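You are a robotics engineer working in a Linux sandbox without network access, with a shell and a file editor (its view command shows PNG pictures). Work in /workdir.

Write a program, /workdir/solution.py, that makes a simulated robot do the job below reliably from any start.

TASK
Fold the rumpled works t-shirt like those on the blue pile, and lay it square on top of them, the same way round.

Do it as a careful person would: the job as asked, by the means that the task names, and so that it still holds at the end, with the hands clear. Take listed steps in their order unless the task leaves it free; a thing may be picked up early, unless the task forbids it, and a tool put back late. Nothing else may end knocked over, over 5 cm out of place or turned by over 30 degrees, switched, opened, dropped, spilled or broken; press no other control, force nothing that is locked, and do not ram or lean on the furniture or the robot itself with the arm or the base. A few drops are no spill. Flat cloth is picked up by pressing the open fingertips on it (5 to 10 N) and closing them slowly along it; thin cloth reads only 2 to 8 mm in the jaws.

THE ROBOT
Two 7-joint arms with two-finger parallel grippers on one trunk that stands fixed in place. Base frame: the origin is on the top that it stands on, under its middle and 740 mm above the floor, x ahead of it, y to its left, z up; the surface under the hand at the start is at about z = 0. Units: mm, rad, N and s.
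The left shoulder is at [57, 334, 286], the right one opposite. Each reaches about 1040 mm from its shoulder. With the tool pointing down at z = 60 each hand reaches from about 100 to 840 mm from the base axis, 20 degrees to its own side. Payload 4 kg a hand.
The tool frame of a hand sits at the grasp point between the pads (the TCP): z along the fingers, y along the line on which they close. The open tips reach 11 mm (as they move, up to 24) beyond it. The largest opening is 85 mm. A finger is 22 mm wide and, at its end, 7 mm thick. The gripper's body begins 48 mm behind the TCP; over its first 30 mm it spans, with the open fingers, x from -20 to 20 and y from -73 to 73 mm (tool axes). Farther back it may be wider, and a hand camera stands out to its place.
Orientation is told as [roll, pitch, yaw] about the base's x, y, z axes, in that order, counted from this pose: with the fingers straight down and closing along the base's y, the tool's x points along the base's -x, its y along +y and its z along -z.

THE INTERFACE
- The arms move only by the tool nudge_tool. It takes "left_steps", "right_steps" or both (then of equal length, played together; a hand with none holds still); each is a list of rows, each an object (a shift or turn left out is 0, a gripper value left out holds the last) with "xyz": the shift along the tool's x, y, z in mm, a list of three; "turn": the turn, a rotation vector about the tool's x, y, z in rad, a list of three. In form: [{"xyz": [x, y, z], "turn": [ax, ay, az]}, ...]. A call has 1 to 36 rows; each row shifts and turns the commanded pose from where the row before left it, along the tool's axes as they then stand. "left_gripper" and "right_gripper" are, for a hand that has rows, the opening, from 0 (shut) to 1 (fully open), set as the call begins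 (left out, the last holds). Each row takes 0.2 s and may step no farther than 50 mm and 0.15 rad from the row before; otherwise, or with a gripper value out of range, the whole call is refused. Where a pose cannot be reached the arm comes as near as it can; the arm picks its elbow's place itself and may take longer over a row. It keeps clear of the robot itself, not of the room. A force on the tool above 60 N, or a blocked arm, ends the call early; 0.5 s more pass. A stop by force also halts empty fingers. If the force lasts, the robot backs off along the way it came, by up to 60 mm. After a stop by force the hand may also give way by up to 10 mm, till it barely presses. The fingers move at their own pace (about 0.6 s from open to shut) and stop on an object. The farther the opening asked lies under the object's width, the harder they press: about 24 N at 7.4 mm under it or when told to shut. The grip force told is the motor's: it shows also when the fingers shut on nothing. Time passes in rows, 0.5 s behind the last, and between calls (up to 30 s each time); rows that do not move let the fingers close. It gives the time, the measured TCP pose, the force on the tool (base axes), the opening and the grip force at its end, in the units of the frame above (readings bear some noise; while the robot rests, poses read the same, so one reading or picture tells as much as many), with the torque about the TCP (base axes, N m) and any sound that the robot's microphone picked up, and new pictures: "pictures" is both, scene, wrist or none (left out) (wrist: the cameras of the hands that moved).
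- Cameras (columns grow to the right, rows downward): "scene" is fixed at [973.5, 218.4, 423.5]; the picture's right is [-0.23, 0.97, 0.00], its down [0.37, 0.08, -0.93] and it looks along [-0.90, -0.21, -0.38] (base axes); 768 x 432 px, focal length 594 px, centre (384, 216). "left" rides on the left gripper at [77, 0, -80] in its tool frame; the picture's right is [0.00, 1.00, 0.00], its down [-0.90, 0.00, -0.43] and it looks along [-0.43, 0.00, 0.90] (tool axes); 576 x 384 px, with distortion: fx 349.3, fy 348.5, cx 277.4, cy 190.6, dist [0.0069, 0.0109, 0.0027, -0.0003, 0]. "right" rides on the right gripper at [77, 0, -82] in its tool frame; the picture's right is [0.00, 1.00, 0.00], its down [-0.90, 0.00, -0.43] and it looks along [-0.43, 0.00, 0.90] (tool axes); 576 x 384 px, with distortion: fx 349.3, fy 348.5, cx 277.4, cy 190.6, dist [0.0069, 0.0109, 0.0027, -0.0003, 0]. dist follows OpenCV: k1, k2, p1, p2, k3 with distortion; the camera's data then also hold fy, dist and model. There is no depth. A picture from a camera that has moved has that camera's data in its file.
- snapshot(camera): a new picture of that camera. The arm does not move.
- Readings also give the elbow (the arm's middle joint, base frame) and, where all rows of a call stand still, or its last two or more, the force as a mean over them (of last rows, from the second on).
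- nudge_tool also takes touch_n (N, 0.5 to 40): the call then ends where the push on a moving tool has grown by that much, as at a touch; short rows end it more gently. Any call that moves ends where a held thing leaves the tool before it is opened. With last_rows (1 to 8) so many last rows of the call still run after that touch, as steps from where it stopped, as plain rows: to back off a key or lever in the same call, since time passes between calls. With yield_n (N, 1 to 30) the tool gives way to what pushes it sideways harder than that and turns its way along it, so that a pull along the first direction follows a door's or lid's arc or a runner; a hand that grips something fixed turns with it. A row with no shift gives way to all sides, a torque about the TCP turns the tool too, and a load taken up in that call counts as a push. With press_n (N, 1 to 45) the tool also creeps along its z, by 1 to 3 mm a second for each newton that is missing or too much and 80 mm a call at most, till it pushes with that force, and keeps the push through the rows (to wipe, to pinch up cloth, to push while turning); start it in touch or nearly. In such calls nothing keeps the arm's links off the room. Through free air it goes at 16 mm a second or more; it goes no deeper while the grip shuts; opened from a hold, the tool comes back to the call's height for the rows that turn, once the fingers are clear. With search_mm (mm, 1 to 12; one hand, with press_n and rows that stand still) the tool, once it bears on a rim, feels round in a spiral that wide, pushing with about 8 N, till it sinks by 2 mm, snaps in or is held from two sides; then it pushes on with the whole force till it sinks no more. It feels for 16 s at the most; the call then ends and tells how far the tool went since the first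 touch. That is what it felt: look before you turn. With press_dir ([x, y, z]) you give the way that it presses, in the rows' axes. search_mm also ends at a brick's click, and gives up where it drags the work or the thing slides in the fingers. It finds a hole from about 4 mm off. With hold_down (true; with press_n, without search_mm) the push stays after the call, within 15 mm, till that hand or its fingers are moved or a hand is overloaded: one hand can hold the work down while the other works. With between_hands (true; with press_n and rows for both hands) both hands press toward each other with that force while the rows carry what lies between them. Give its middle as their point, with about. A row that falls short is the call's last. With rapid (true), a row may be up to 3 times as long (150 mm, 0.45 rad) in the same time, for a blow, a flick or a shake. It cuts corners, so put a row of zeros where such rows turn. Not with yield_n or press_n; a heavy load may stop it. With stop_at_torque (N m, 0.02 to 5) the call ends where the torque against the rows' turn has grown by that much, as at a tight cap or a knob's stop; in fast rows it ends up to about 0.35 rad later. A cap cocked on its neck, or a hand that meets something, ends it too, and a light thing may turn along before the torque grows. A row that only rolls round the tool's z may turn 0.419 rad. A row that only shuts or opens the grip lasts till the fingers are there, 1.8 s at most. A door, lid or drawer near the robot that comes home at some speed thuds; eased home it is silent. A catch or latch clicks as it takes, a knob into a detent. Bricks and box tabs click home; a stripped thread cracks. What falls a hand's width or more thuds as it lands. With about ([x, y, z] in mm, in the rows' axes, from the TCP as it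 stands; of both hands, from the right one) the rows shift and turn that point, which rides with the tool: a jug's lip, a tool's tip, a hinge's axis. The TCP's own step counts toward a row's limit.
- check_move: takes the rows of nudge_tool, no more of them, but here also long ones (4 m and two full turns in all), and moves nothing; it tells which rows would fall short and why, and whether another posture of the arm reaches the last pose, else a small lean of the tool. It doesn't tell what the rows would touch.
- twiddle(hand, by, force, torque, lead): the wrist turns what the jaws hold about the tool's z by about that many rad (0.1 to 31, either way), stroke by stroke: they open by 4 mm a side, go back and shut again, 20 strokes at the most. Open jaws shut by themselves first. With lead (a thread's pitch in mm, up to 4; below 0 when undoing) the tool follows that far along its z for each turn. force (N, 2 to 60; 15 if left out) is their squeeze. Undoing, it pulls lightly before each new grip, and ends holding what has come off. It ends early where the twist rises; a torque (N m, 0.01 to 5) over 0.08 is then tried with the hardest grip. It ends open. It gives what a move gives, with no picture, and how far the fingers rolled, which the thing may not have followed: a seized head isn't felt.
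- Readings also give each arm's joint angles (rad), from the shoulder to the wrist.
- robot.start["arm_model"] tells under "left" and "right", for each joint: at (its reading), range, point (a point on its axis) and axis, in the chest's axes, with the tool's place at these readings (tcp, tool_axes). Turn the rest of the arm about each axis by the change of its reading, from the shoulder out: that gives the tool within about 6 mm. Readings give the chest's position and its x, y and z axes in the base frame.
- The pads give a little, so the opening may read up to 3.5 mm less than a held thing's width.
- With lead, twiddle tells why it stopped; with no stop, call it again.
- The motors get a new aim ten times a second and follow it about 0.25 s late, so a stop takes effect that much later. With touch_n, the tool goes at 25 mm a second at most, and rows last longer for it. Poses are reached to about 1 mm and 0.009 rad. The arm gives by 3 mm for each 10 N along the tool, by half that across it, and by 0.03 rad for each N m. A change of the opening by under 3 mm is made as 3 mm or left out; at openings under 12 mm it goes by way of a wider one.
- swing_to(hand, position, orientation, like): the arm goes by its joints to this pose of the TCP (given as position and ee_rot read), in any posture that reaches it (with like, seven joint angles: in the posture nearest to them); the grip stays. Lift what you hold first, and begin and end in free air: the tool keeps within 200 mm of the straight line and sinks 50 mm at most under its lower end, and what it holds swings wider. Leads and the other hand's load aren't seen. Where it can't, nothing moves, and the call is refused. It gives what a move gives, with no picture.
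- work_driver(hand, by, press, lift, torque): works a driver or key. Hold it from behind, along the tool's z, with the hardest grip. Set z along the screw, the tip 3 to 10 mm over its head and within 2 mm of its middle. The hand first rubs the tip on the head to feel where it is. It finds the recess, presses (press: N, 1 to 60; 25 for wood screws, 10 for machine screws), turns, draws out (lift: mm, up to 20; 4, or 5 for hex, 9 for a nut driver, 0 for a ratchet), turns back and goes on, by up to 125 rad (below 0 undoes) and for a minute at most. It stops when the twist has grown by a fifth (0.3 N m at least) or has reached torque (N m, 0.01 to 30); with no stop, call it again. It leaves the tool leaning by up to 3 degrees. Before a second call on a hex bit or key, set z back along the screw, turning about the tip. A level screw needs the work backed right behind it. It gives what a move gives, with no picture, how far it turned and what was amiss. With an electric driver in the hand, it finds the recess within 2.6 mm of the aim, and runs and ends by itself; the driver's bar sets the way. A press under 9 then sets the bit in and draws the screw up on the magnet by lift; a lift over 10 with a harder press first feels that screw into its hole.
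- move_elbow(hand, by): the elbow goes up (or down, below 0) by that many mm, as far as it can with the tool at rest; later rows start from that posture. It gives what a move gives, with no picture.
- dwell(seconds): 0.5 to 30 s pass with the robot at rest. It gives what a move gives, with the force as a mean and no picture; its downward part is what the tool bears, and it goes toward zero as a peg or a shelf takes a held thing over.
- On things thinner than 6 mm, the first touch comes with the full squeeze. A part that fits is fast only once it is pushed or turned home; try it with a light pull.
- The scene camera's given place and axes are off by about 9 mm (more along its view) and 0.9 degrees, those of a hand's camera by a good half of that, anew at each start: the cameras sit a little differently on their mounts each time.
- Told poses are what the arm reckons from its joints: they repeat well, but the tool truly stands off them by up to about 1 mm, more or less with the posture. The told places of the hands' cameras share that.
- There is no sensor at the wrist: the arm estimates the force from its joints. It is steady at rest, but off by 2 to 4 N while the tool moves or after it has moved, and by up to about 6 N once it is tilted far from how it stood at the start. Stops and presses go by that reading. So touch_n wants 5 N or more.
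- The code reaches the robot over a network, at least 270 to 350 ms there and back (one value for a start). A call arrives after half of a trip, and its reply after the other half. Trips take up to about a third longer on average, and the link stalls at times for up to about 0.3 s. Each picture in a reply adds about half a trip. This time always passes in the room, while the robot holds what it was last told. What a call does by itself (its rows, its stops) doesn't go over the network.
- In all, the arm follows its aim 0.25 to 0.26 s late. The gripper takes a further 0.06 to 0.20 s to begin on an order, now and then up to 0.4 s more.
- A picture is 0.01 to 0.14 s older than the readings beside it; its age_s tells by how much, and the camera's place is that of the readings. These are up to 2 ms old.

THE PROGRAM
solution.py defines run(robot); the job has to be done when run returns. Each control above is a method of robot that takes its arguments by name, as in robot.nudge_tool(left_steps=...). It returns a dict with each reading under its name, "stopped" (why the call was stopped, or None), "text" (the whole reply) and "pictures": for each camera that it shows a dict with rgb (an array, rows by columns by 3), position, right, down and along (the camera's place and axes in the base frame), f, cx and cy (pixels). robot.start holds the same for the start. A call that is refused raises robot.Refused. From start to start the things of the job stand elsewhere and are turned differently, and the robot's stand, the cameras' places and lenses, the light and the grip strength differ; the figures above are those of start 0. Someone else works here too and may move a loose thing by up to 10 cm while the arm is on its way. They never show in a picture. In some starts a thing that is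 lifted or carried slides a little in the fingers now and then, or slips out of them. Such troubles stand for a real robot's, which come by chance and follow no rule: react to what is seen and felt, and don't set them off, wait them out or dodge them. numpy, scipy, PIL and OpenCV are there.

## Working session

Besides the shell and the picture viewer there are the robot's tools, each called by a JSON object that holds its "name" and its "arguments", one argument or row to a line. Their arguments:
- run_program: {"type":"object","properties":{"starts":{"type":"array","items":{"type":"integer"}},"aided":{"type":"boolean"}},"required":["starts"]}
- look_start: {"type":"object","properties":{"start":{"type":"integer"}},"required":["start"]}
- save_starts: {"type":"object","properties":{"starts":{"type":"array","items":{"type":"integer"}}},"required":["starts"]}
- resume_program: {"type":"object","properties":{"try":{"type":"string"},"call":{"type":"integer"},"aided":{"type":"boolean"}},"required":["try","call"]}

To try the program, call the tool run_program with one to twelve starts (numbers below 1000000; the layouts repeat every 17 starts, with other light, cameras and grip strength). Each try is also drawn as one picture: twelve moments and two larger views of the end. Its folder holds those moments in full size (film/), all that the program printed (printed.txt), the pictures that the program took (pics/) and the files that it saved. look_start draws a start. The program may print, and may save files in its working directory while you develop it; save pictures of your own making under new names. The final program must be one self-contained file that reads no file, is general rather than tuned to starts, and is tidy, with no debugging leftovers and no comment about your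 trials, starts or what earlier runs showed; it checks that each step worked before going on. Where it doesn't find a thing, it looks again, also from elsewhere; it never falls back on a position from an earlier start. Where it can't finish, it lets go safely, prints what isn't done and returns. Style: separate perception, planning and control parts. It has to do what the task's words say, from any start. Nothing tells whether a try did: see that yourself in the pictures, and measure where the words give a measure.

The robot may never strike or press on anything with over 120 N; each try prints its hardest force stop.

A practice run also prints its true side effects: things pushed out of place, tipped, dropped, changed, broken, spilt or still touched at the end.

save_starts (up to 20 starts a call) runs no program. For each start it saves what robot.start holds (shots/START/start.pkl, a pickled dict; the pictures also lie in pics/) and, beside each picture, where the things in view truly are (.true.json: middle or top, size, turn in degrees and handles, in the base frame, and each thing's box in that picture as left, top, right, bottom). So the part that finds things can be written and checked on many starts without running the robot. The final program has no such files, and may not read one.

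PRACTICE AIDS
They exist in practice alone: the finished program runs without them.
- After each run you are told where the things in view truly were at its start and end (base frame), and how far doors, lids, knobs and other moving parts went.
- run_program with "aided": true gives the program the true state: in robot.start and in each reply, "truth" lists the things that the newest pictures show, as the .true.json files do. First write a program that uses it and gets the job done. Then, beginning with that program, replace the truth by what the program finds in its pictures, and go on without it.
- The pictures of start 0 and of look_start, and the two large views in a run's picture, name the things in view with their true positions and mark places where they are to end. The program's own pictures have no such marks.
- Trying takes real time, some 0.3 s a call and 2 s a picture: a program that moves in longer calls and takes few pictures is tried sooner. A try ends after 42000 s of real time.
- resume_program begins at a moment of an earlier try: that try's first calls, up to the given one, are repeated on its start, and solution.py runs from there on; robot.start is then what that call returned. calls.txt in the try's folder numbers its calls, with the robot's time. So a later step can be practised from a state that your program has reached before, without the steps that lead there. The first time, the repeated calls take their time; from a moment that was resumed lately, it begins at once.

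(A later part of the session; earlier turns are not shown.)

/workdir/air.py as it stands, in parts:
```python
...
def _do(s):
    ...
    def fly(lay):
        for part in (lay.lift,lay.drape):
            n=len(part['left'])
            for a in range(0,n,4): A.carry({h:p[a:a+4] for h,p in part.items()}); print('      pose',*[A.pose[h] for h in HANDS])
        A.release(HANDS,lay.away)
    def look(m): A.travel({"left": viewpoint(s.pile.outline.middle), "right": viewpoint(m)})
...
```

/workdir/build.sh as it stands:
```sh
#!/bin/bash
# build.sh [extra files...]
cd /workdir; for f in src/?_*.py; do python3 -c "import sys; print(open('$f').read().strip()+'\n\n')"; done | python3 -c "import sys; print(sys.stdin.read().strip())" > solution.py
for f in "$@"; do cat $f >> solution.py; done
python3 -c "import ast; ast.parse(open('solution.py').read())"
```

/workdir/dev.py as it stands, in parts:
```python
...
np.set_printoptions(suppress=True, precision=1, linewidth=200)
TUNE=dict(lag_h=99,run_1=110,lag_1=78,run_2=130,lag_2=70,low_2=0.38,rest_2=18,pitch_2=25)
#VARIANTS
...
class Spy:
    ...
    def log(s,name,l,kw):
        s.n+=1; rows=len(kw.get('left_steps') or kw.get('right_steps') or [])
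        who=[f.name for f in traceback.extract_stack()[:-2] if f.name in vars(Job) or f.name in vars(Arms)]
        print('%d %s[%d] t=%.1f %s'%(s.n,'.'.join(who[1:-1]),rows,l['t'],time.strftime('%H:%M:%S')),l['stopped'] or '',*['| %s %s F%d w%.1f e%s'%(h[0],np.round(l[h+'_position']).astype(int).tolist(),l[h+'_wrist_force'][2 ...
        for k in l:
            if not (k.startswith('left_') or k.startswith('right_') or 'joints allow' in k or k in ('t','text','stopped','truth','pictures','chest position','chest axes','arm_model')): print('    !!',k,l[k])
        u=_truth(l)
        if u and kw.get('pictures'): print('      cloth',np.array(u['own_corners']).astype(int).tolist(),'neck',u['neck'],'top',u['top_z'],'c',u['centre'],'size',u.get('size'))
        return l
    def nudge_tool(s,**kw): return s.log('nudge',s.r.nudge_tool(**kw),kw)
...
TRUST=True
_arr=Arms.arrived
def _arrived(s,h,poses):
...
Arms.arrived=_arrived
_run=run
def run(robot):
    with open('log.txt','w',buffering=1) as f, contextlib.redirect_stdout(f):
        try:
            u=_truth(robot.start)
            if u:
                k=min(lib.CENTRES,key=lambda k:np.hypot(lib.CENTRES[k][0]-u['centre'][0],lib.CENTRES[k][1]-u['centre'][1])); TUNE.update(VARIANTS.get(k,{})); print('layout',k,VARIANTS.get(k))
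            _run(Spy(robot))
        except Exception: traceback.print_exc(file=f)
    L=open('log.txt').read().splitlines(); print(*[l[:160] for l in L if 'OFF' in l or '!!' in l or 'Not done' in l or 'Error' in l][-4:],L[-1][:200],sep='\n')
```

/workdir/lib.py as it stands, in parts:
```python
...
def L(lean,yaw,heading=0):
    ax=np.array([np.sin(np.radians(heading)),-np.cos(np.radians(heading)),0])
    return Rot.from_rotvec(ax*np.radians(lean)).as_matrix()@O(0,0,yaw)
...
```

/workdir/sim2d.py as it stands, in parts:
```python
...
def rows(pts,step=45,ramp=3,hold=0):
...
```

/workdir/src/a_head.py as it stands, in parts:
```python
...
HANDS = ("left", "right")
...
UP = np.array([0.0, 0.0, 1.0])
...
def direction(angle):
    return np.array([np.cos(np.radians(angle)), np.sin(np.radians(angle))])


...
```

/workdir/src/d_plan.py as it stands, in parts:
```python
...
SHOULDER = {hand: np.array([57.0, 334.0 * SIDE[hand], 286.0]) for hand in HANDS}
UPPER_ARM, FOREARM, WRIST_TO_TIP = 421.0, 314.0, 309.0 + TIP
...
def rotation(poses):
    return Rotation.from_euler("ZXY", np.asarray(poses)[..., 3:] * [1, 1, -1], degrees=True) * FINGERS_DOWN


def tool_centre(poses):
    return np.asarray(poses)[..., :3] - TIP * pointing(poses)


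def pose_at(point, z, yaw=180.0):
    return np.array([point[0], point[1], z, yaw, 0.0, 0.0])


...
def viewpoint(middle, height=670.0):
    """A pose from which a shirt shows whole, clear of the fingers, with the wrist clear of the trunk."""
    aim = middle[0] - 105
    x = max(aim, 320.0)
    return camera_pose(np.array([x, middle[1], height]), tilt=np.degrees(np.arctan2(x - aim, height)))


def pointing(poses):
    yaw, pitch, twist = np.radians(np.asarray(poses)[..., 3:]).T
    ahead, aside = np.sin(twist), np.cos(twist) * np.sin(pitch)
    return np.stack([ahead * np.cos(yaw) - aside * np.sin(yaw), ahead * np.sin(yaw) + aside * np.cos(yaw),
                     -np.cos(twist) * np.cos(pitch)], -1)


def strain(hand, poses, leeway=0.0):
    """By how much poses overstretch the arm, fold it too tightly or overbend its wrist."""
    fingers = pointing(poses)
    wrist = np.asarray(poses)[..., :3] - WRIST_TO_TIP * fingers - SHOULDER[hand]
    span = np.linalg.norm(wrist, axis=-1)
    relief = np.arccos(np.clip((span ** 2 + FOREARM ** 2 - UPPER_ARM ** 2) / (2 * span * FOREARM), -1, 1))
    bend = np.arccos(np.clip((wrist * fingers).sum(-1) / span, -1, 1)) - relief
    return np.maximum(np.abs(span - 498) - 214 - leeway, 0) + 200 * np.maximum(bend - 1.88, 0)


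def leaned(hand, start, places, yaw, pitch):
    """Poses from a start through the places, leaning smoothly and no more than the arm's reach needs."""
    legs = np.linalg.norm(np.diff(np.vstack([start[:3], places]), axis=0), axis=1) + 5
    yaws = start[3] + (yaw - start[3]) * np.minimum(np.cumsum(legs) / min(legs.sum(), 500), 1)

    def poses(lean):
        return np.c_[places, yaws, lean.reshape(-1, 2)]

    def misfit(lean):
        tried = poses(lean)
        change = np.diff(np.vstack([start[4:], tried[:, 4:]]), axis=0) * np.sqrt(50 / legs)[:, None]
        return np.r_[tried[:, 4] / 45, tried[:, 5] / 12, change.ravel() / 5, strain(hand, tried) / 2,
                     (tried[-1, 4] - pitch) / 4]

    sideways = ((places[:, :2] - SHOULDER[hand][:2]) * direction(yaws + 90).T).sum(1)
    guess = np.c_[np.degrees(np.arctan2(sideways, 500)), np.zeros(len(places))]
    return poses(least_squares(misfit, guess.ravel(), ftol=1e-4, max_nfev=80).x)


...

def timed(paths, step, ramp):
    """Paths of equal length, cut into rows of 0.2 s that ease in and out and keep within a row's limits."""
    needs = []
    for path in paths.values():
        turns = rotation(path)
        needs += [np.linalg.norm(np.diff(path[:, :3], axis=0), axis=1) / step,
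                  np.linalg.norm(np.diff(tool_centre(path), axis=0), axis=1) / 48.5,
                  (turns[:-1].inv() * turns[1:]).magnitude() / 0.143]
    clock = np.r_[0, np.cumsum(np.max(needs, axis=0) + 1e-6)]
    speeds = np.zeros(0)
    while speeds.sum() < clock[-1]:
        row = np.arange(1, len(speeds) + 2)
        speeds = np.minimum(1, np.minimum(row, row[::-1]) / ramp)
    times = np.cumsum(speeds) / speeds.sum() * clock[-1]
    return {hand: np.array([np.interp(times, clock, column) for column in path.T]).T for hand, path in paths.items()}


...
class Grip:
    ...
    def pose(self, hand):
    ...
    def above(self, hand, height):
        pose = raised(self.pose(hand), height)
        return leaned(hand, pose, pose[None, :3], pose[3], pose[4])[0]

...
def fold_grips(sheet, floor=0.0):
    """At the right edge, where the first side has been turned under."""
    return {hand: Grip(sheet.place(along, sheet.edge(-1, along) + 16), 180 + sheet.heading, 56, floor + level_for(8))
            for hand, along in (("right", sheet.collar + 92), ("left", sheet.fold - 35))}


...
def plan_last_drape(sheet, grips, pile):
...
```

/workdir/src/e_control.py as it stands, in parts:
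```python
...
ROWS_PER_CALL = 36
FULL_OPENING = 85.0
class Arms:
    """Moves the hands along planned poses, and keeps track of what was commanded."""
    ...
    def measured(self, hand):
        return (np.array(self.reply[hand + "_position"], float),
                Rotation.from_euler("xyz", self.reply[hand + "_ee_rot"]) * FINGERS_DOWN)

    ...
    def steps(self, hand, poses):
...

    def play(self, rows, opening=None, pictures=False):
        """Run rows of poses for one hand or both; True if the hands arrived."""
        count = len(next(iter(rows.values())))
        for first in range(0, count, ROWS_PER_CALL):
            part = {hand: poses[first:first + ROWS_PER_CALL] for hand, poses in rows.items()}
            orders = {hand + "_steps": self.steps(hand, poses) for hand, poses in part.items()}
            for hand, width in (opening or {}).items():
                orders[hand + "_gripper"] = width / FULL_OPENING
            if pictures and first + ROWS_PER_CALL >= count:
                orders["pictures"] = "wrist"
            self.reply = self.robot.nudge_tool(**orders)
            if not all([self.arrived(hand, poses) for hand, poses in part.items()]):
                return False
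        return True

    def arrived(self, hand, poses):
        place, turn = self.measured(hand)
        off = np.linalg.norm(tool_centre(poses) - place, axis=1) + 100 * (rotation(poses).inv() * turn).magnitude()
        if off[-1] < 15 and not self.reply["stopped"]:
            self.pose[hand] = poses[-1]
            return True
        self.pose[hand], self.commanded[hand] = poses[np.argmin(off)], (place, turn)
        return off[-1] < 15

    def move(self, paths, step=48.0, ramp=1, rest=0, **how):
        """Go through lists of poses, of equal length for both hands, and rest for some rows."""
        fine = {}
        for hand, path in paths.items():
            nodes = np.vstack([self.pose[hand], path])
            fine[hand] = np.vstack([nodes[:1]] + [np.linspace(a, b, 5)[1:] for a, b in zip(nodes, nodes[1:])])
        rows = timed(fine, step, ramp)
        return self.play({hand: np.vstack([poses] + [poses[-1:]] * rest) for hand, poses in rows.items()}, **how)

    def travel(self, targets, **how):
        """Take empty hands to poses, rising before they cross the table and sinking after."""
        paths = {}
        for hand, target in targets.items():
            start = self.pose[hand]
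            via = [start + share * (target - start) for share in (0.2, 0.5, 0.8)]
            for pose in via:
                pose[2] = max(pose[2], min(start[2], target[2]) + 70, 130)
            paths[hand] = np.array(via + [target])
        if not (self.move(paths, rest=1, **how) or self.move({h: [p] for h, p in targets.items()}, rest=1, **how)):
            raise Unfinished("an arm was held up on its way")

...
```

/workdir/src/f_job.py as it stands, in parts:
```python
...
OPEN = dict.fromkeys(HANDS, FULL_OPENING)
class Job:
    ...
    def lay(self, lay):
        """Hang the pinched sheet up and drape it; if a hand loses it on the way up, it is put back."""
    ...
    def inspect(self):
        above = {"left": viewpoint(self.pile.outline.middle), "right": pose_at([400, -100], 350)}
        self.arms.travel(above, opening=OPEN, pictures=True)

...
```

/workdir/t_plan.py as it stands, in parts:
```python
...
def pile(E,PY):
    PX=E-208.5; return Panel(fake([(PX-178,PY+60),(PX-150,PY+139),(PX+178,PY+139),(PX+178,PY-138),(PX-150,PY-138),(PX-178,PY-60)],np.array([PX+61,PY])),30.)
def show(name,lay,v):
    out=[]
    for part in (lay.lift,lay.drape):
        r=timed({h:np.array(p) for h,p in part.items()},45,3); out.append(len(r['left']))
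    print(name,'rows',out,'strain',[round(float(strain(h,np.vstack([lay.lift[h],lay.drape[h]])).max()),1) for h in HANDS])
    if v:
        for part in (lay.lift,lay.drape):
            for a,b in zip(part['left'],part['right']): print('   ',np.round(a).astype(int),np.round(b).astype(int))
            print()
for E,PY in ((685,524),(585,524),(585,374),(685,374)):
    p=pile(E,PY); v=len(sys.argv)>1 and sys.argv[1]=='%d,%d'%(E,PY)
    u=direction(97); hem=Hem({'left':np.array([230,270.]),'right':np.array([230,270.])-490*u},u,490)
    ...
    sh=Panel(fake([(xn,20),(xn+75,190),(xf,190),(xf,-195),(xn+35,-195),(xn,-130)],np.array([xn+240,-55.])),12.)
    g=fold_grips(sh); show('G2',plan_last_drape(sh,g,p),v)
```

```bash
cd /workdir && python3 - <<'EOF'
s=open('src/d_plan.py').read()
a=s.index('def leaned('); b=s.index('def timed(')
s=s[:a]+'''def arm_points(hand, poses):
    """Points along the arm and the hand for each pose, with the elbow up."""
    wrist = poses[:, :3] - WRIST_TO_TIP * pointing(poses)
    span = np.linalg.norm(wrist - SHOULDER[hand], axis=1)[:, None]
    out = (wrist - SHOULDER[hand]) / span
    up = (UP - out * out[:, 2:]) / np.sqrt(1 - out[:, 2:] ** 2)
    along = np.minimum((span ** 2 + UPPER_ARM ** 2 - FOREARM ** 2) / (2 * span), UPPER_ARM)
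    elbow = SHOULDER[hand] + out * along + up * np.sqrt(UPPER_ARM ** 2 - along ** 2)
    joints = [SHOULDER[hand] + 0 * wrist, elbow, wrist, tool_centre(poses)]
    return np.concatenate([np.linspace(a, b, 6, endpoint=False) for a, b in zip(joints, joints[1:])])


def crowding(paths):
    """By how much the arms come too near each other, pose by pose."""
    left, right = (arm_points(hand, paths[hand]) for hand in HANDS)
    return np.maximum(TUNE["clear"] - np.sqrt(((left[:, None] - right) ** 2).sum(-1).min((0, 1))), 0)


def routes(starts, tips, yaw, pitch):
    """Poses through each hand's tips, in step with the other's, that end at a given yaw and pitch.

    The hands lean smoothly, and no more than the reach of their arms and the room between them need.
    """
    corners = np.array([np.vstack([starts[hand][:3], tips[hand]]) for hand in tips]).swapaxes(0, 1)
    places = np.concatenate([np.linspace(a, b, 2 + int(np.linalg.norm(b - a, axis=1).max() / 50))[1:]
                             for a, b in zip(corners, corners[1:])])
    legs = np.linalg.norm(np.diff(np.concatenate([corners[:1], places]), axis=0), axis=2).max(1) + 5
    turned = np.minimum(np.cumsum(legs) / min(legs.sum(), 500), 1)
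    upright = {hand: np.c_[places[:, i], starts[hand][3] + (yaw[hand] - starts[hand][3]) * turned]
               for i, hand in enumerate(tips)}

    def paths(leans):
        return {hand: np.c_[upright[hand], lean] for hand, lean in zip(tips, leans.reshape(len(tips), -1, 2))}

    def misfit(leans):
        tried = paths(leans)
        errors = [crowding(tried) / 5] if len(tried) > 1 else []
        for hand, poses in tried.items():
            change = np.diff(np.vstack([starts[hand][4:], poses[:, 4:]]), axis=0) * np.sqrt(50 / legs)[:, None]
            errors += [poses[:, 4] / 45, poses[:, 5] / 12, change.ravel() / 5, strain(hand, poses) / 2,
                       (poses[-1:, 4] - pitch[hand]) / 4]
        return np.concatenate(errors)

    guess = []
    for hand, poses in upright.items():
        sideways = ((poses[:, :2] - SHOULDER[hand][:2]) * direction(poses[:, 3] + 90).T).sum(1)
        guess.append(np.c_[np.degrees(np.arctan2(sideways, 400)), np.zeros(len(poses))])
    return paths(least_squares(misfit, np.ravel(guess), ftol=1e-3, max_nfev=60).x)


'''+s[b:]
s=s.replace('return leaned(hand, pose, pose[None, :3], pose[3], pose[4])[0]','return routes({hand: pose}, {hand: pose[:3]}, {hand: pose[3]}, {hand: 0})[hand][-1]')
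s=s.replace('bend - 1.88','bend - 1.75')
open('src/d_plan.py','w').write(s)
s=open('src/e_control.py').read()
a=s.index('    def play('); b=s.index('    def move(')
s=s[:a]+'''    def play(self, rows, opening=None, pictures=False):
        """Run rows of poses for one hand or both, going on after a row that fell short; True if they arrived."""
        count = len(next(iter(rows.values())))
        first = mishaps = 0
        while first < count:
            part = {hand: poses[first:first + ROWS_PER_CALL] for hand, poses in rows.items()}
            orders = {hand + "_steps": self.steps(hand, poses) for hand, poses in part.items()}
            for hand, width in (opening or {}).items():
                orders[hand + "_gripper"] = width / FULL_OPENING
            if pictures and first + ROWS_PER_CALL >= count:
                orders["pictures"] = "wrist"
            self.reply = self.robot.nudge_tool(**orders)
            if self.follow(part):
                first += ROWS_PER_CALL
                continue
            mishaps += 1
            if mishaps > 5 or "force" in (self.reply["stopped"] or ""):
                return False
            first = min(first + 1 + self.nearest_row(part), count - 1)
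        return True

    def offsets(self, hand, poses):
        place, turn = self.measured(hand)
        return np.linalg.norm(tool_centre(poses) - place, axis=1) + 60 * (rotation(poses).inv() * turn).magnitude()

    def nearest_row(self, rows):
        return int(np.argmin(sum(self.offsets(hand, poses) for hand, poses in rows.items())))

    def follow(self, rows):
        """Note where the last call left the hands; True if that is at the end of its rows."""
        arrived = all(self.offsets(hand, poses)[-1] < 9 for hand, poses in rows.items())
        for hand, poses in rows.items():
            self.pose[hand] = poses[-1 if arrived else self.nearest_row(rows)]
            if not arrived or self.reply["stopped"] or f"{hand} hand out of reach" in self.reply["text"]:
                self.commanded[hand] = self.measured(hand)
        return arrived

'''+s[b:]
s=s.replace('''            for pose in via:
                pose[2] = max(pose[2], min(start[2], target[2]) + 70, 130)
''','''            for pose in via:
                pose[2] = max(pose[2], 160)
''')
s=s.replace('''        if not (self.move(paths, rest=1, **how) or self.move({h: [p] for h, p in targets.items()}, rest=1, **how)):''','''        if not self.move(paths, rest=1, **how):''')
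open('src/e_control.py','w').write(s)
s=open('src/f_job.py').read()
s=s.replace('''        above = {"left": viewpoint(self.pile.outline.middle), "right": pose_at([400, -100], 350)}
        self.arms.travel(above, opening=OPEN, pictures=True)''','''        self.arms.travel({"right": pose_at([400, -100], 250)})
        self.arms.travel({"left": viewpoint(self.pile.outline.middle)}, opening={"left": FULL_OPENING}, pictures=True)''')
open('src/f_job.py','w').write(s)
s=open('dev.py').read()
a=s.index('_arr=Arms.arrived'); b=s.index('_run=run')
s=s[:a]+'''_fol=Arms.follow
def _follow(s,rows):
    for h,poses in rows.items():
        p,R=s.measured(h); e=p-tool_centre(poses[-1]); a=np.degrees((rotation(poses[-1]).inv()*R).magnitude())
        if np.linalg.norm(e)>5 or a>2: print('      OFF',h,e,'%.1f deg'%a,poses[-1])
    return _fol(s,rows)
Arms.follow=_follow
'''+s[b:]
s=s.replace('pitch_2=25)','pitch_2=25,clear=190)').replace("'arm_model'))","'arm_model','stops so far'))").replace("[-4:],L[-1][:200],sep","[:2],L[-1][:150],sep")
open('dev.py','w').write(s)
s=open('t_plan.py').read()
s=s.replace("for h in HANDS])\n","for h in HANDS],'crowd %.0f'%max(crowding(lay.lift).max(),crowding(lay.drape).max()))\n",1).replace("    if v:\n","    if v and name=='G2':\n").replace("g=fold_grips(sh); show('G2',plan_last_drape(sh,g,p),v)","g=fold_grips(sh); t=time.time(); show('G2',plan_last_drape(sh,g,p),v); print(time.time()-t)").replace("for a,b in zip(part['left'],part['right'])","for a,b in list(zip(part['left'],part['right']))[::-2][::-1]").replace("sys.argv[1]=='%d,%d'%(E,PY)","'%d,%d'%(E,PY) in sys.argv")
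open('t_plan.py','w').write(s)
EOF
./build.sh dev.py air.py && python3 t_plan.py 685,524 585,374 | grep -v panel
```

```text
H rows [22, 23] strain [0.3, 0.3] crowd 0
1.3547768592834473
G1 rows [19, 23] strain [0.2, 0.2] crowd 11
G2 rows [19, 20] strain [0.3, 2.1] crowd 4
    [ 551 -180   50  180    2    0] [ 314 -180   50  180   -4    0]
    [ 559 -121  124  180    3    0] [ 322 -121  124  180   -9    0]
    [567 -62 197 180   4   0] [330 -62 197 180 -14   0]
    [576  -3 270 180   6  -1] [339  -3 270 180 -20   0]
    [585  61 334 180   8  -2] [348  61 334 180 -27   1]
    [594 130 390 180  11  -4] [357 130 390 180 -35   1]
    [604 199 446 180  14 -10] [367 199 446 180 -44   3]
    [613 267 501 180  16 -17] [376 267 501 180 -55   5]
    [623 336 557 180  16 -26] [386 336 557 180 -67   8]

    [623 380 557 180  14 -27] [386 380 557 180 -72  10]
    [623 466 557 180   7 -30] [386 466 557 180 -80  10]
    [623 533 490 180  -1 -22] [386 533 490 180 -84   7]
    [623 599 424 180  -7 -14] [386 599 424 180 -85   1]
    [623 666 358 180 -13 -11] [386 666 358 180 -90 -10]
    [623 651 282 180 -14  -5] [386 651 282 180 -77  -8]
    [623 600 220 180 -15  -2] [386 600 220 180 -61  -3]
    [623 549 157 180 -16  -1] [386 549 157 180 -49  -2]
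    [623 492 102 180 -18  -1] [386 492 102 180 -40  -1]
    [623 429  54 180 -21  -1] [386 429  54 180 -33  -2]

5.228877305984497
H rows [22, 23] strain [0.3, 0.3] crowd 0
1.3683626651763916
G1 rows [19, 23] strain [0.2, 0.2] crowd 16
G2 rows [20, 32] strain [1.2, 0.4] crowd 41
2.601588726043701
H rows [22, 23] strain [0.3, 0.3] crowd 0
1.633087158203125
G1 rows [19, 23] strain [0.2, 0.2] crowd 16
G2 rows [17, 20] strain [0.1, 0.1] crowd 1
    [ 527 -180   20  180    1    0] [ 292 -180   20  180   -1    0]
    [ 527 -156   93  180    3    0] [ 292 -156   93  180   -3    0]
    [ 526 -107  178  180    6    0] [ 291 -107  178  180   -6    0]
    [525 -59 264 180   9  -1] [290 -59 264 180  -9   0]
    [525  -3 342 180  12  -1] [290  -3 342 180 -13   0]
    [524  59 414 180  16  -3] [289  59 414 180 -17   0]
    [523 121 485 180  20  -7] [288 121 485 180 -23   0]
    [522 184 557 180  25 -16] [287 184 557 180 -30   1]

    [522 227 557 180  24 -17] [287 227 557 180 -34   1]
    [522 314 557 180  20 -21] [287 314 557 180 -43   3]
    [522 381 490 180  11 -18] [287 381 490 180 -44   5]
    [522 447 423 180   4 -14] [287 447 423 180 -46   6]
    [522 514 356 180  -1 -11] [287 514 356 180 -49   6]
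    [522 499 282 180  -4  -7] [287 499 282 180 -43   5]
    [522 449 219 180  -7  -4] [287 449 219 180 -37   4]
    [522 398 157 180 -11  -2] [287 398 157 180 -33   2]
    [522 342 102 180 -16  -1] [287 342 102 180 -29   1]
    [522 279  54 180 -22   0] [287 279  54 180 -26   0]

1.1027843952178955
H rows [22, 23] strain [0.3, 0.3] crowd 0
0.8246035575866699
G1 rows [19, 23] strain [0.2, 0.2] crowd 6
G2 rows [17, 20] strain [0.4, 0.2] crowd 1
1.7888872623443604
```

```bash
cd /workdir && ls && wc -l src/* dev.py air.py && cat src/a_head.py src/d_plan.py
```

```text
__pycache__
air.py
build.sh
dev.py
dry.py
dry2.py
exp8.py
exp9.py
kin.py
lib.py
mont.py
nth.sh
pics
runs
shots
sim2d.py
solution.py
src
start0
t2.py
t3.py
t_cal.py
t_find.py
t_plan.py
tmp
view.py
   47 src/a_head.py
  103 src/b_camera.py
  161 src/c_find.py
  284 src/d_plan.py
  121 src/e_control.py
  146 src/f_job.py
   54 dev.py
   33 air.py
  949 total
"""Fold the rumpled t-shirt like those on the blue pile and lay it on top of them.

The neck is lifted off the hem; the shirt is hung up by the hem and draped into a half fold,
face down. It is hung up by one side and draped face up, with the other side turned under.
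Hung up by that new fold, it is draped on the pile, which turns the second side under.

Base frame throughout; mm, degrees, N and s.
"""
from dataclasses import dataclass
from itertools import combinations

import cv2
import numpy as np
from scipy.optimize import least_squares
from scipy.spatial.transform import Rotation

HANDS = ("left", "right")
SIDE = {"left": 1, "right": -1}
UP = np.array([0.0, 0.0, 1.0])

SHIRT_WIDTH = 492.0
SHIRT_LENGTH = 667.0


class Unfinished(Exception):
    """The job cannot be carried on; the text says why."""


def unit(vector):
    return np.asarray(vector, float) / np.linalg.norm(vector)


def bearing(vector):
    return float(np.degrees(np.arctan2(vector[1], vector[0])))


def direction(angle):
    return np.array([np.cos(np.radians(angle)), np.sin(np.radians(angle))])


def leftward(vector):
    return np.array([-vector[1], vector[0]])


def at_height(point, z):
    return np.array([point[0], point[1], z], float)


# ======================================================================================
# Planning
#
# A pose is (x, y, z, yaw, pitch, twist). Its place is that of the tip: the point beyond the
# fingers at which held cloth has bent away from them. Pitch leans the fingers along their
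# closing line, toward yaw + 90; twist leans them about that line, toward yaw.
# ======================================================================================

TIP = 38.0
FINGERS_DOWN = Rotation.from_matrix(np.diag([-1.0, 1.0, -1.0]))
SHOULDER = {hand: np.array([57.0, 334.0 * SIDE[hand], 286.0]) for hand in HANDS}
UPPER_ARM, FOREARM, WRIST_TO_TIP = 421.0, 314.0, 309.0 + TIP
CAMERA_PLACE, CAMERA_TILT = np.array([77.0, 0.0, -81.0 - TIP]), 25.5

HELD = 35.0         # of a hanging sheet, this much lies between its held edge and the tips
SETTLES = 45.0      # let go, that edge falls this far beyond the tips
BEND = 11.0         # a fold takes up this much cloth
SLEEVE = 170.0      # a sleeve hangs this far under the shirt's side


def rotation(poses):
    return Rotation.from_euler("ZXY", np.asarray(poses)[..., 3:] * [1, 1, -1], degrees=True) * FINGERS_DOWN


def tool_centre(poses):
    return np.asarray(poses)[..., :3] - TIP * pointing(poses)


def pose_at(point, z, yaw=180.0):
    return np.array([point[0], point[1], z, yaw, 0.0, 0.0])


def raised(pose, by):
    return pose + np.r_[UP * by, 0, 0, 0]


def camera_pose(place, yaw=180.0, tilt=0.0):
    """The pose that puts the hand's camera at a place, looking down; tilt turns its view toward the fingers."""
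    angles = [yaw, 0.0, tilt - CAMERA_TILT]
    return np.r_[place - rotation(np.r_[0, 0, 0, angles]).apply(CAMERA_PLACE), angles]


def viewpoint(middle, height=670.0):
    """A pose from which a shirt shows whole, clear of the fingers, with the wrist clear of the trunk."""
    aim = middle[0] - 105
    x = max(aim, 320.0)
    return camera_pose(np.array([x, middle[1], height]), tilt=np.degrees(np.arctan2(x - aim, height)))


def pointing(poses):
    yaw, pitch, twist = np.radians(np.asarray(poses)[..., 3:]).T
    ahead, aside = np.sin(twist), np.cos(twist) * np.sin(pitch)
    return np.stack([ahead * np.cos(yaw) - aside * np.sin(yaw), ahead * np.sin(yaw) + aside * np.cos(yaw),
                     -np.cos(twist) * np.cos(pitch)], -1)


def strain(hand, poses, leeway=0.0):
    """By how much poses overstretch the arm, fold it too tightly or overbend its wrist."""
    fingers = pointing(poses)
    wrist = np.asarray(poses)[..., :3] - WRIST_TO_TIP * fingers - SHOULDER[hand]
    span = np.linalg.norm(wrist, axis=-1)
    relief = np.arccos(np.clip((span ** 2 + FOREARM ** 2 - UPPER_ARM ** 2) / (2 * span * FOREARM), -1, 1))
    bend = np.arccos(np.clip((wrist * fingers).sum(-1) / span, -1, 1)) - relief
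    return np.maximum(np.abs(span - 498) - 214 - leeway, 0) + 200 * np.maximum(bend - 1.75, 0)


def arm_points(hand, poses):
    """Points along the arm and the hand for each pose, with the elbow up."""
    wrist = poses[:, :3] - WRIST_TO_TIP * pointing(poses)
    span = np.linalg.norm(wrist - SHOULDER[hand], axis=1)[:, None]
    out = (wrist - SHOULDER[hand]) / span
    up = (UP - out * out[:, 2:]) / np.sqrt(1 - out[:, 2:] ** 2)
    along = np.minimum((span ** 2 + UPPER_ARM ** 2 - FOREARM ** 2) / (2 * span), UPPER_ARM)
    elbow = SHOULDER[hand] + out * along + up * np.sqrt(UPPER_ARM ** 2 - along ** 2)
    joints = [SHOULDER[hand] + 0 * wrist, elbow, wrist, tool_centre(poses)]
    return np.concatenate([np.linspace(a, b, 6, endpoint=False) for a, b in zip(joints, joints[1:])])


def crowding(paths):
    """By how much the arms come too near each other, pose by pose."""
    left, right = (arm_points(hand, paths[hand]) for hand in HANDS)
    return np.maximum(TUNE["clear"] - np.sqrt(((left[:, None] - right) ** 2).sum(-1).min((0, 1))), 0)


def routes(starts, tips, yaw, pitch):
    """Poses through each hand's tips, in step with the other's, that end at a given yaw and pitch.

    The hands lean smoothly, and no more than the reach of their arms and the room between them need.
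    """
    corners = np.array([np.vstack([starts[hand][:3], tips[hand]]) for hand in tips]).swapaxes(0, 1)
    places = np.concatenate([np.linspace(a, b, 2 + int(np.linalg.norm(b - a, axis=1).max() / 50))[1:]
                             for a, b in zip(corners, corners[1:])])
    legs = np.linalg.norm(np.diff(np.concatenate([corners[:1], places]), axis=0), axis=2).max(1) + 5
    turned = np.minimum(np.cumsum(legs) / min(legs.sum(), 500), 1)
    upright = {hand: np.c_[places[:, i], starts[hand][3] + (yaw[hand] - starts[hand][3]) * turned]
               for i, hand in enumerate(tips)}

    def paths(leans):
        return {hand: np.c_[upright[hand], lean] for hand, lean in zip(tips, leans.reshape(len(tips), -1, 2))}

    def misfit(leans):
        tried = paths(leans)
        errors = [crowding(tried) / 5] if len(tried) > 1 else []
        for hand, poses in tried.items():
            change = np.diff(np.vstack([starts[hand][4:], poses[:, 4:]]), axis=0) * np.sqrt(50 / legs)[:, None]
            errors += [poses[:, 4] / 45, poses[:, 5] / 12, change.ravel() / 5, strain(hand, poses) / 2,
                       (poses[-1:, 4] - pitch[hand]) / 4]
        return np.concatenate(errors)

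    guess = []
    for hand, poses in upright.items():
        sideways = ((poses[:, :2] - SHOULDER[hand][:2]) * direction(poses[:, 3] + 90).T).sum(1)
        guess.append(np.c_[np.degrees(np.arctan2(sideways, 400)), np.zeros(len(poses))])
    return paths(least_squares(misfit, np.ravel(guess), ftol=1e-3, max_nfev=60).x)


def timed(paths, step, ramp):
    """Paths of equal length, cut into rows of 0.2 s that ease in and out and keep within a row's limits."""
    needs = []
    for path in paths.values():
        turns = rotation(path)
        needs += [np.linalg.norm(np.diff(path[:, :3], axis=0), axis=1) / step,
                  np.linalg.norm(np.diff(tool_centre(path), axis=0), axis=1) / 48.5,
                  (turns[:-1].inv() * turns[1:]).magnitude() / 0.143]
    clock = np.r_[0, np.cumsum(np.max(needs, axis=0) + 1e-6)]
    speeds = np.zeros(0)
    while speeds.sum() < clock[-1]:
        row = np.arange(1, len(speeds) + 2)
        speeds = np.minimum(1, np.minimum(row, row[::-1]) / ramp)
    times = np.cumsum(speeds) / speeds.sum() * clock[-1]
    return {hand: np.array([np.interp(times, clock, column) for column in path.T]).T for hand, path in paths.items()}


def finger_reach(opening):
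    """How far the ends of the fingers lie beyond the tool's centre."""
    return float(np.interp(opening, [0, 16, 30, 43, 50, 60, 70, 85], [24, 23.8, 23, 21.5, 20.3, 18.3, 15.8, 11]))


@dataclass
class Grip:
    """A pinch: the open fingers press on the cloth and rise as they shut, so that they stay at its level."""
    point: np.ndarray
    yaw: float
    opening: float
    level: float
    rises: bool = True

    def pose(self, hand):
        for twist in sorted(range(-36, 37, 2), key=abs):
            pose = np.r_[self.point + direction(self.yaw) * np.clip(twist / 2, -6, 6),
                         self.level + 11 * abs(np.sin(np.radians(twist))), self.yaw, 0, twist]
            pose[:3] += (TIP - finger_reach(self.opening)) * pointing(pose)
            if not strain(hand, pose, leeway=10):
                return pose
        raise Unfinished(f"the {hand} hand cannot reach its place on the shirt")

    def above(self, hand, height):
        pose = raised(self.pose(hand), height)
        return routes({hand: pose}, {hand: pose[:3]}, {hand: pose[3]}, {hand: 0})[hand][-1]

    def shutting(self, hand):
        pose = self.pose(hand)
        rise = np.r_[-pointing(pose) * (22.3 - finger_reach(self.opening)) * self.rises, 0, 0, 0]
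        return pose + np.linspace(0, 1, 4)[:, None] * rise


def level_for(plies):
    return 0.9 * plies - 1.1


def neck_grip(rim, hem):
    return {"right": Grip(rim - 35 * hem.across, 90 + bearing(hem.across), 85, 19, rises=False)}


def hem_grips(hem):
    away = -leftward(hem.across)
    return {hand: Grip(hem.corners[hand] - SIDE[hand] * 17 * hem.across + 14 * away,
                       180 - SIDE[hand] * 90 + bearing(away), 50, level_for(2)) for hand in HANDS}


def side_grips(sheet):
    """At the right side of the half fold: by the shoulder, with the rolled sleeve, and at the fold."""
    near = sheet.collar + 128
    inner = sheet.right + 38
    opening = float(np.clip(inner - sheet.edge(-1, near) + 12, 50, 85))
    return {"left": Grip(sheet.place(near, inner - opening / 2), 180 + sheet.heading, opening, level_for(4)),
            "right": Grip(sheet.place(sheet.fold - 28, inner - 25), 180 + sheet.heading, 50, level_for(4))}


def fold_grips(sheet, floor=0.0):
    """At the right edge, where the first side has been turned under."""
    return {hand: Grip(sheet.place(along, sheet.edge(-1, along) + 16), 180 + sheet.heading, 56, floor + level_for(8))
            for hand, along in (("right", sheet.collar + 92), ("left", sheet.fold - 35))}


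def drape(hang, top, lead, run_up, lag, over, low, rest):
    """The way of the tips, as (distance, height), that lays a hanging sheet down and doubles it back.

    The fold comes to lie at distance 0 and the tips end at -top. The free end trails them by `lag`
    as it lands, and stays there; the rest is laid down at 45 degrees, out and back.
    """
    touch = lag - (hang - top - BEND - 4)
    turn = max(over, touch)
    start = [(touch - lead - run_up, hang + lead)] if run_up else []
    return np.array(start + [(touch - lead, hang + lead), (turn, hang - turn + touch), (turn - 15, top + 10),
                             (-0.6 * top, low * top), (-top, rest)])


def spread_out(way, onward, anchors, floor=0.0):
    """The tips of each hand for a drape, given where each one's line crosses the fold."""
    return {hand: np.c_[anchor + np.outer(way[:, 0], onward), floor + way[:, 1]] for hand, anchor in anchors.items()}


def folded_size(pile):
    """Length and width to fold to; the thickness of the cloth at the folds is allowed for."""
    return pile.length + 6, pile.width + 3


@dataclass
class Lay:
    """A sheet's way from the pinch: up till it hangs free, and then down in a drape."""
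    lift: dict
    drape: dict
    away: np.ndarray


def plan_lay(grips, hoist, tips, yaw, pitch):
    starts = {hand: grip.shutting(hand)[-1] for hand, grip in grips.items()}
    ways = {hand: np.vstack([starts[hand][:3] + 60 * UP, hoist[hand], tips[hand]]) for hand in grips}
    paths = routes(starts, ways, yaw, pitch)
    hand = next(iter(grips))
    hanging = 1 + int(np.argmin(np.linalg.norm(paths[hand][:, :3] - tips[hand][0], axis=1)))
    return Lay({h: path[:hanging] for h, path in paths.items()}, {h: path[hanging:] for h, path in paths.items()},
               8 * unit((tips[hand][-1] - tips[hand][-2])[:2]))


def plan_half_fold(grips, pile):
    length = folded_size(pile)[0]
    fold = min(585.0, pile.place(pile.fold, pile.neck)[0] + 14)
    middle = min(-50.0, pile.outline.points[:, 1].min() - 305)
    span = np.linalg.norm(grips["left"].point - grips["right"].point) - 3
    anchors = {hand: np.array([fold, middle + SIDE[hand] * span / 2]) for hand in HANDS}
    hang = SHIRT_LENGTH - 26
    way = drape(hang, hang - length - BEND - 4, lead=57, run_up=0, lag=TUNE["lag_h"], over=30, low=0.48, rest=5)
    hoist = spread_out(np.array([(390 - fold, 365), (400 - fold, way[0, 1])]), direction(0), anchors)
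    return plan_lay(grips, hoist, spread_out(way, direction(0), anchors), {"left": 90, "right": 270}, {"left": 0, "right": 0})


def peeling(grips, tips):
    """A point halfway up for each hand: the sheet is peeled off the table rather than dragged over it."""
    return {hand: at_height(grip.point + 0.4 * (tips[hand][0, :2] - grip.point), 0.55 * tips[hand][0, 2])
            for hand, grip in grips.items()}


def plan_first_side(sheet, grips, pile):
    flap = (sheet.width - folded_size(pile)[1]) / 2 - BEND
    hang = sheet.width - HELD
    top = hang - flap - BEND - 4
    fold = min(-195.0, pile.outline.points[:, 1].min() - 35 - SETTLES - top)
    way = drape(hang, top, lead=SLEEVE, run_up=TUNE["run_1"], lag=TUNE["lag_1"], over=10, low=0.48, rest=8)
    shift = min(sheet.place(sheet.fold, sheet.neck)[0], pile.place(pile.fold, pile.neck)[0] + 14) - sheet.fold
    anchors = {hand: np.array([sheet.local(grip.point)[0] + shift, fold]) for hand, grip in grips.items()}
    tips = spread_out(way, direction(-90), anchors)
    return plan_lay(grips, peeling(grips, tips), tips, dict.fromkeys(HANDS, 180), dict.fromkeys(HANDS, 0))


def plan_last_drape(sheet, grips, pile):
    width = folded_size(pile)[1] / 2 + sheet.local(sheet.outline.logo)[1] - sheet.right
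    way = drape(sheet.width - HELD, width - SETTLES, lead=SLEEVE, run_up=TUNE["run_2"], lag=TUNE["lag_2"], over=0,
                low=TUNE["low_2"], rest=TUNE["rest_2"])
    shift = (pile.collar + pile.fold - sheet.collar - sheet.fold) / 2
    anchors = {hand: pile.place(sheet.local(grip.point)[0] + shift, (pile.left + pile.right + width) / 2)
               for hand, grip in grips.items()}
    tips = spread_out(way, pile.axes[1], anchors, pile.z + 6)
    return plan_lay(grips, peeling(grips, tips), tips, dict.fromkeys(HANDS, 180 + pile.heading), dict.fromkeys(HANDS, -TUNE["pitch_2"]))


def plan_neck(grip, hem):
    start = grip.shutting("right")[-1]
    away = -leftward(hem.across)
    tips = [at_height(grip.point + away * by, z) for by, z in ((60, 92), (180, 127), (290, 85))]
    return routes({"right": start}, {"right": tips}, {"right": grip.yaw}, {"right": 0})
```

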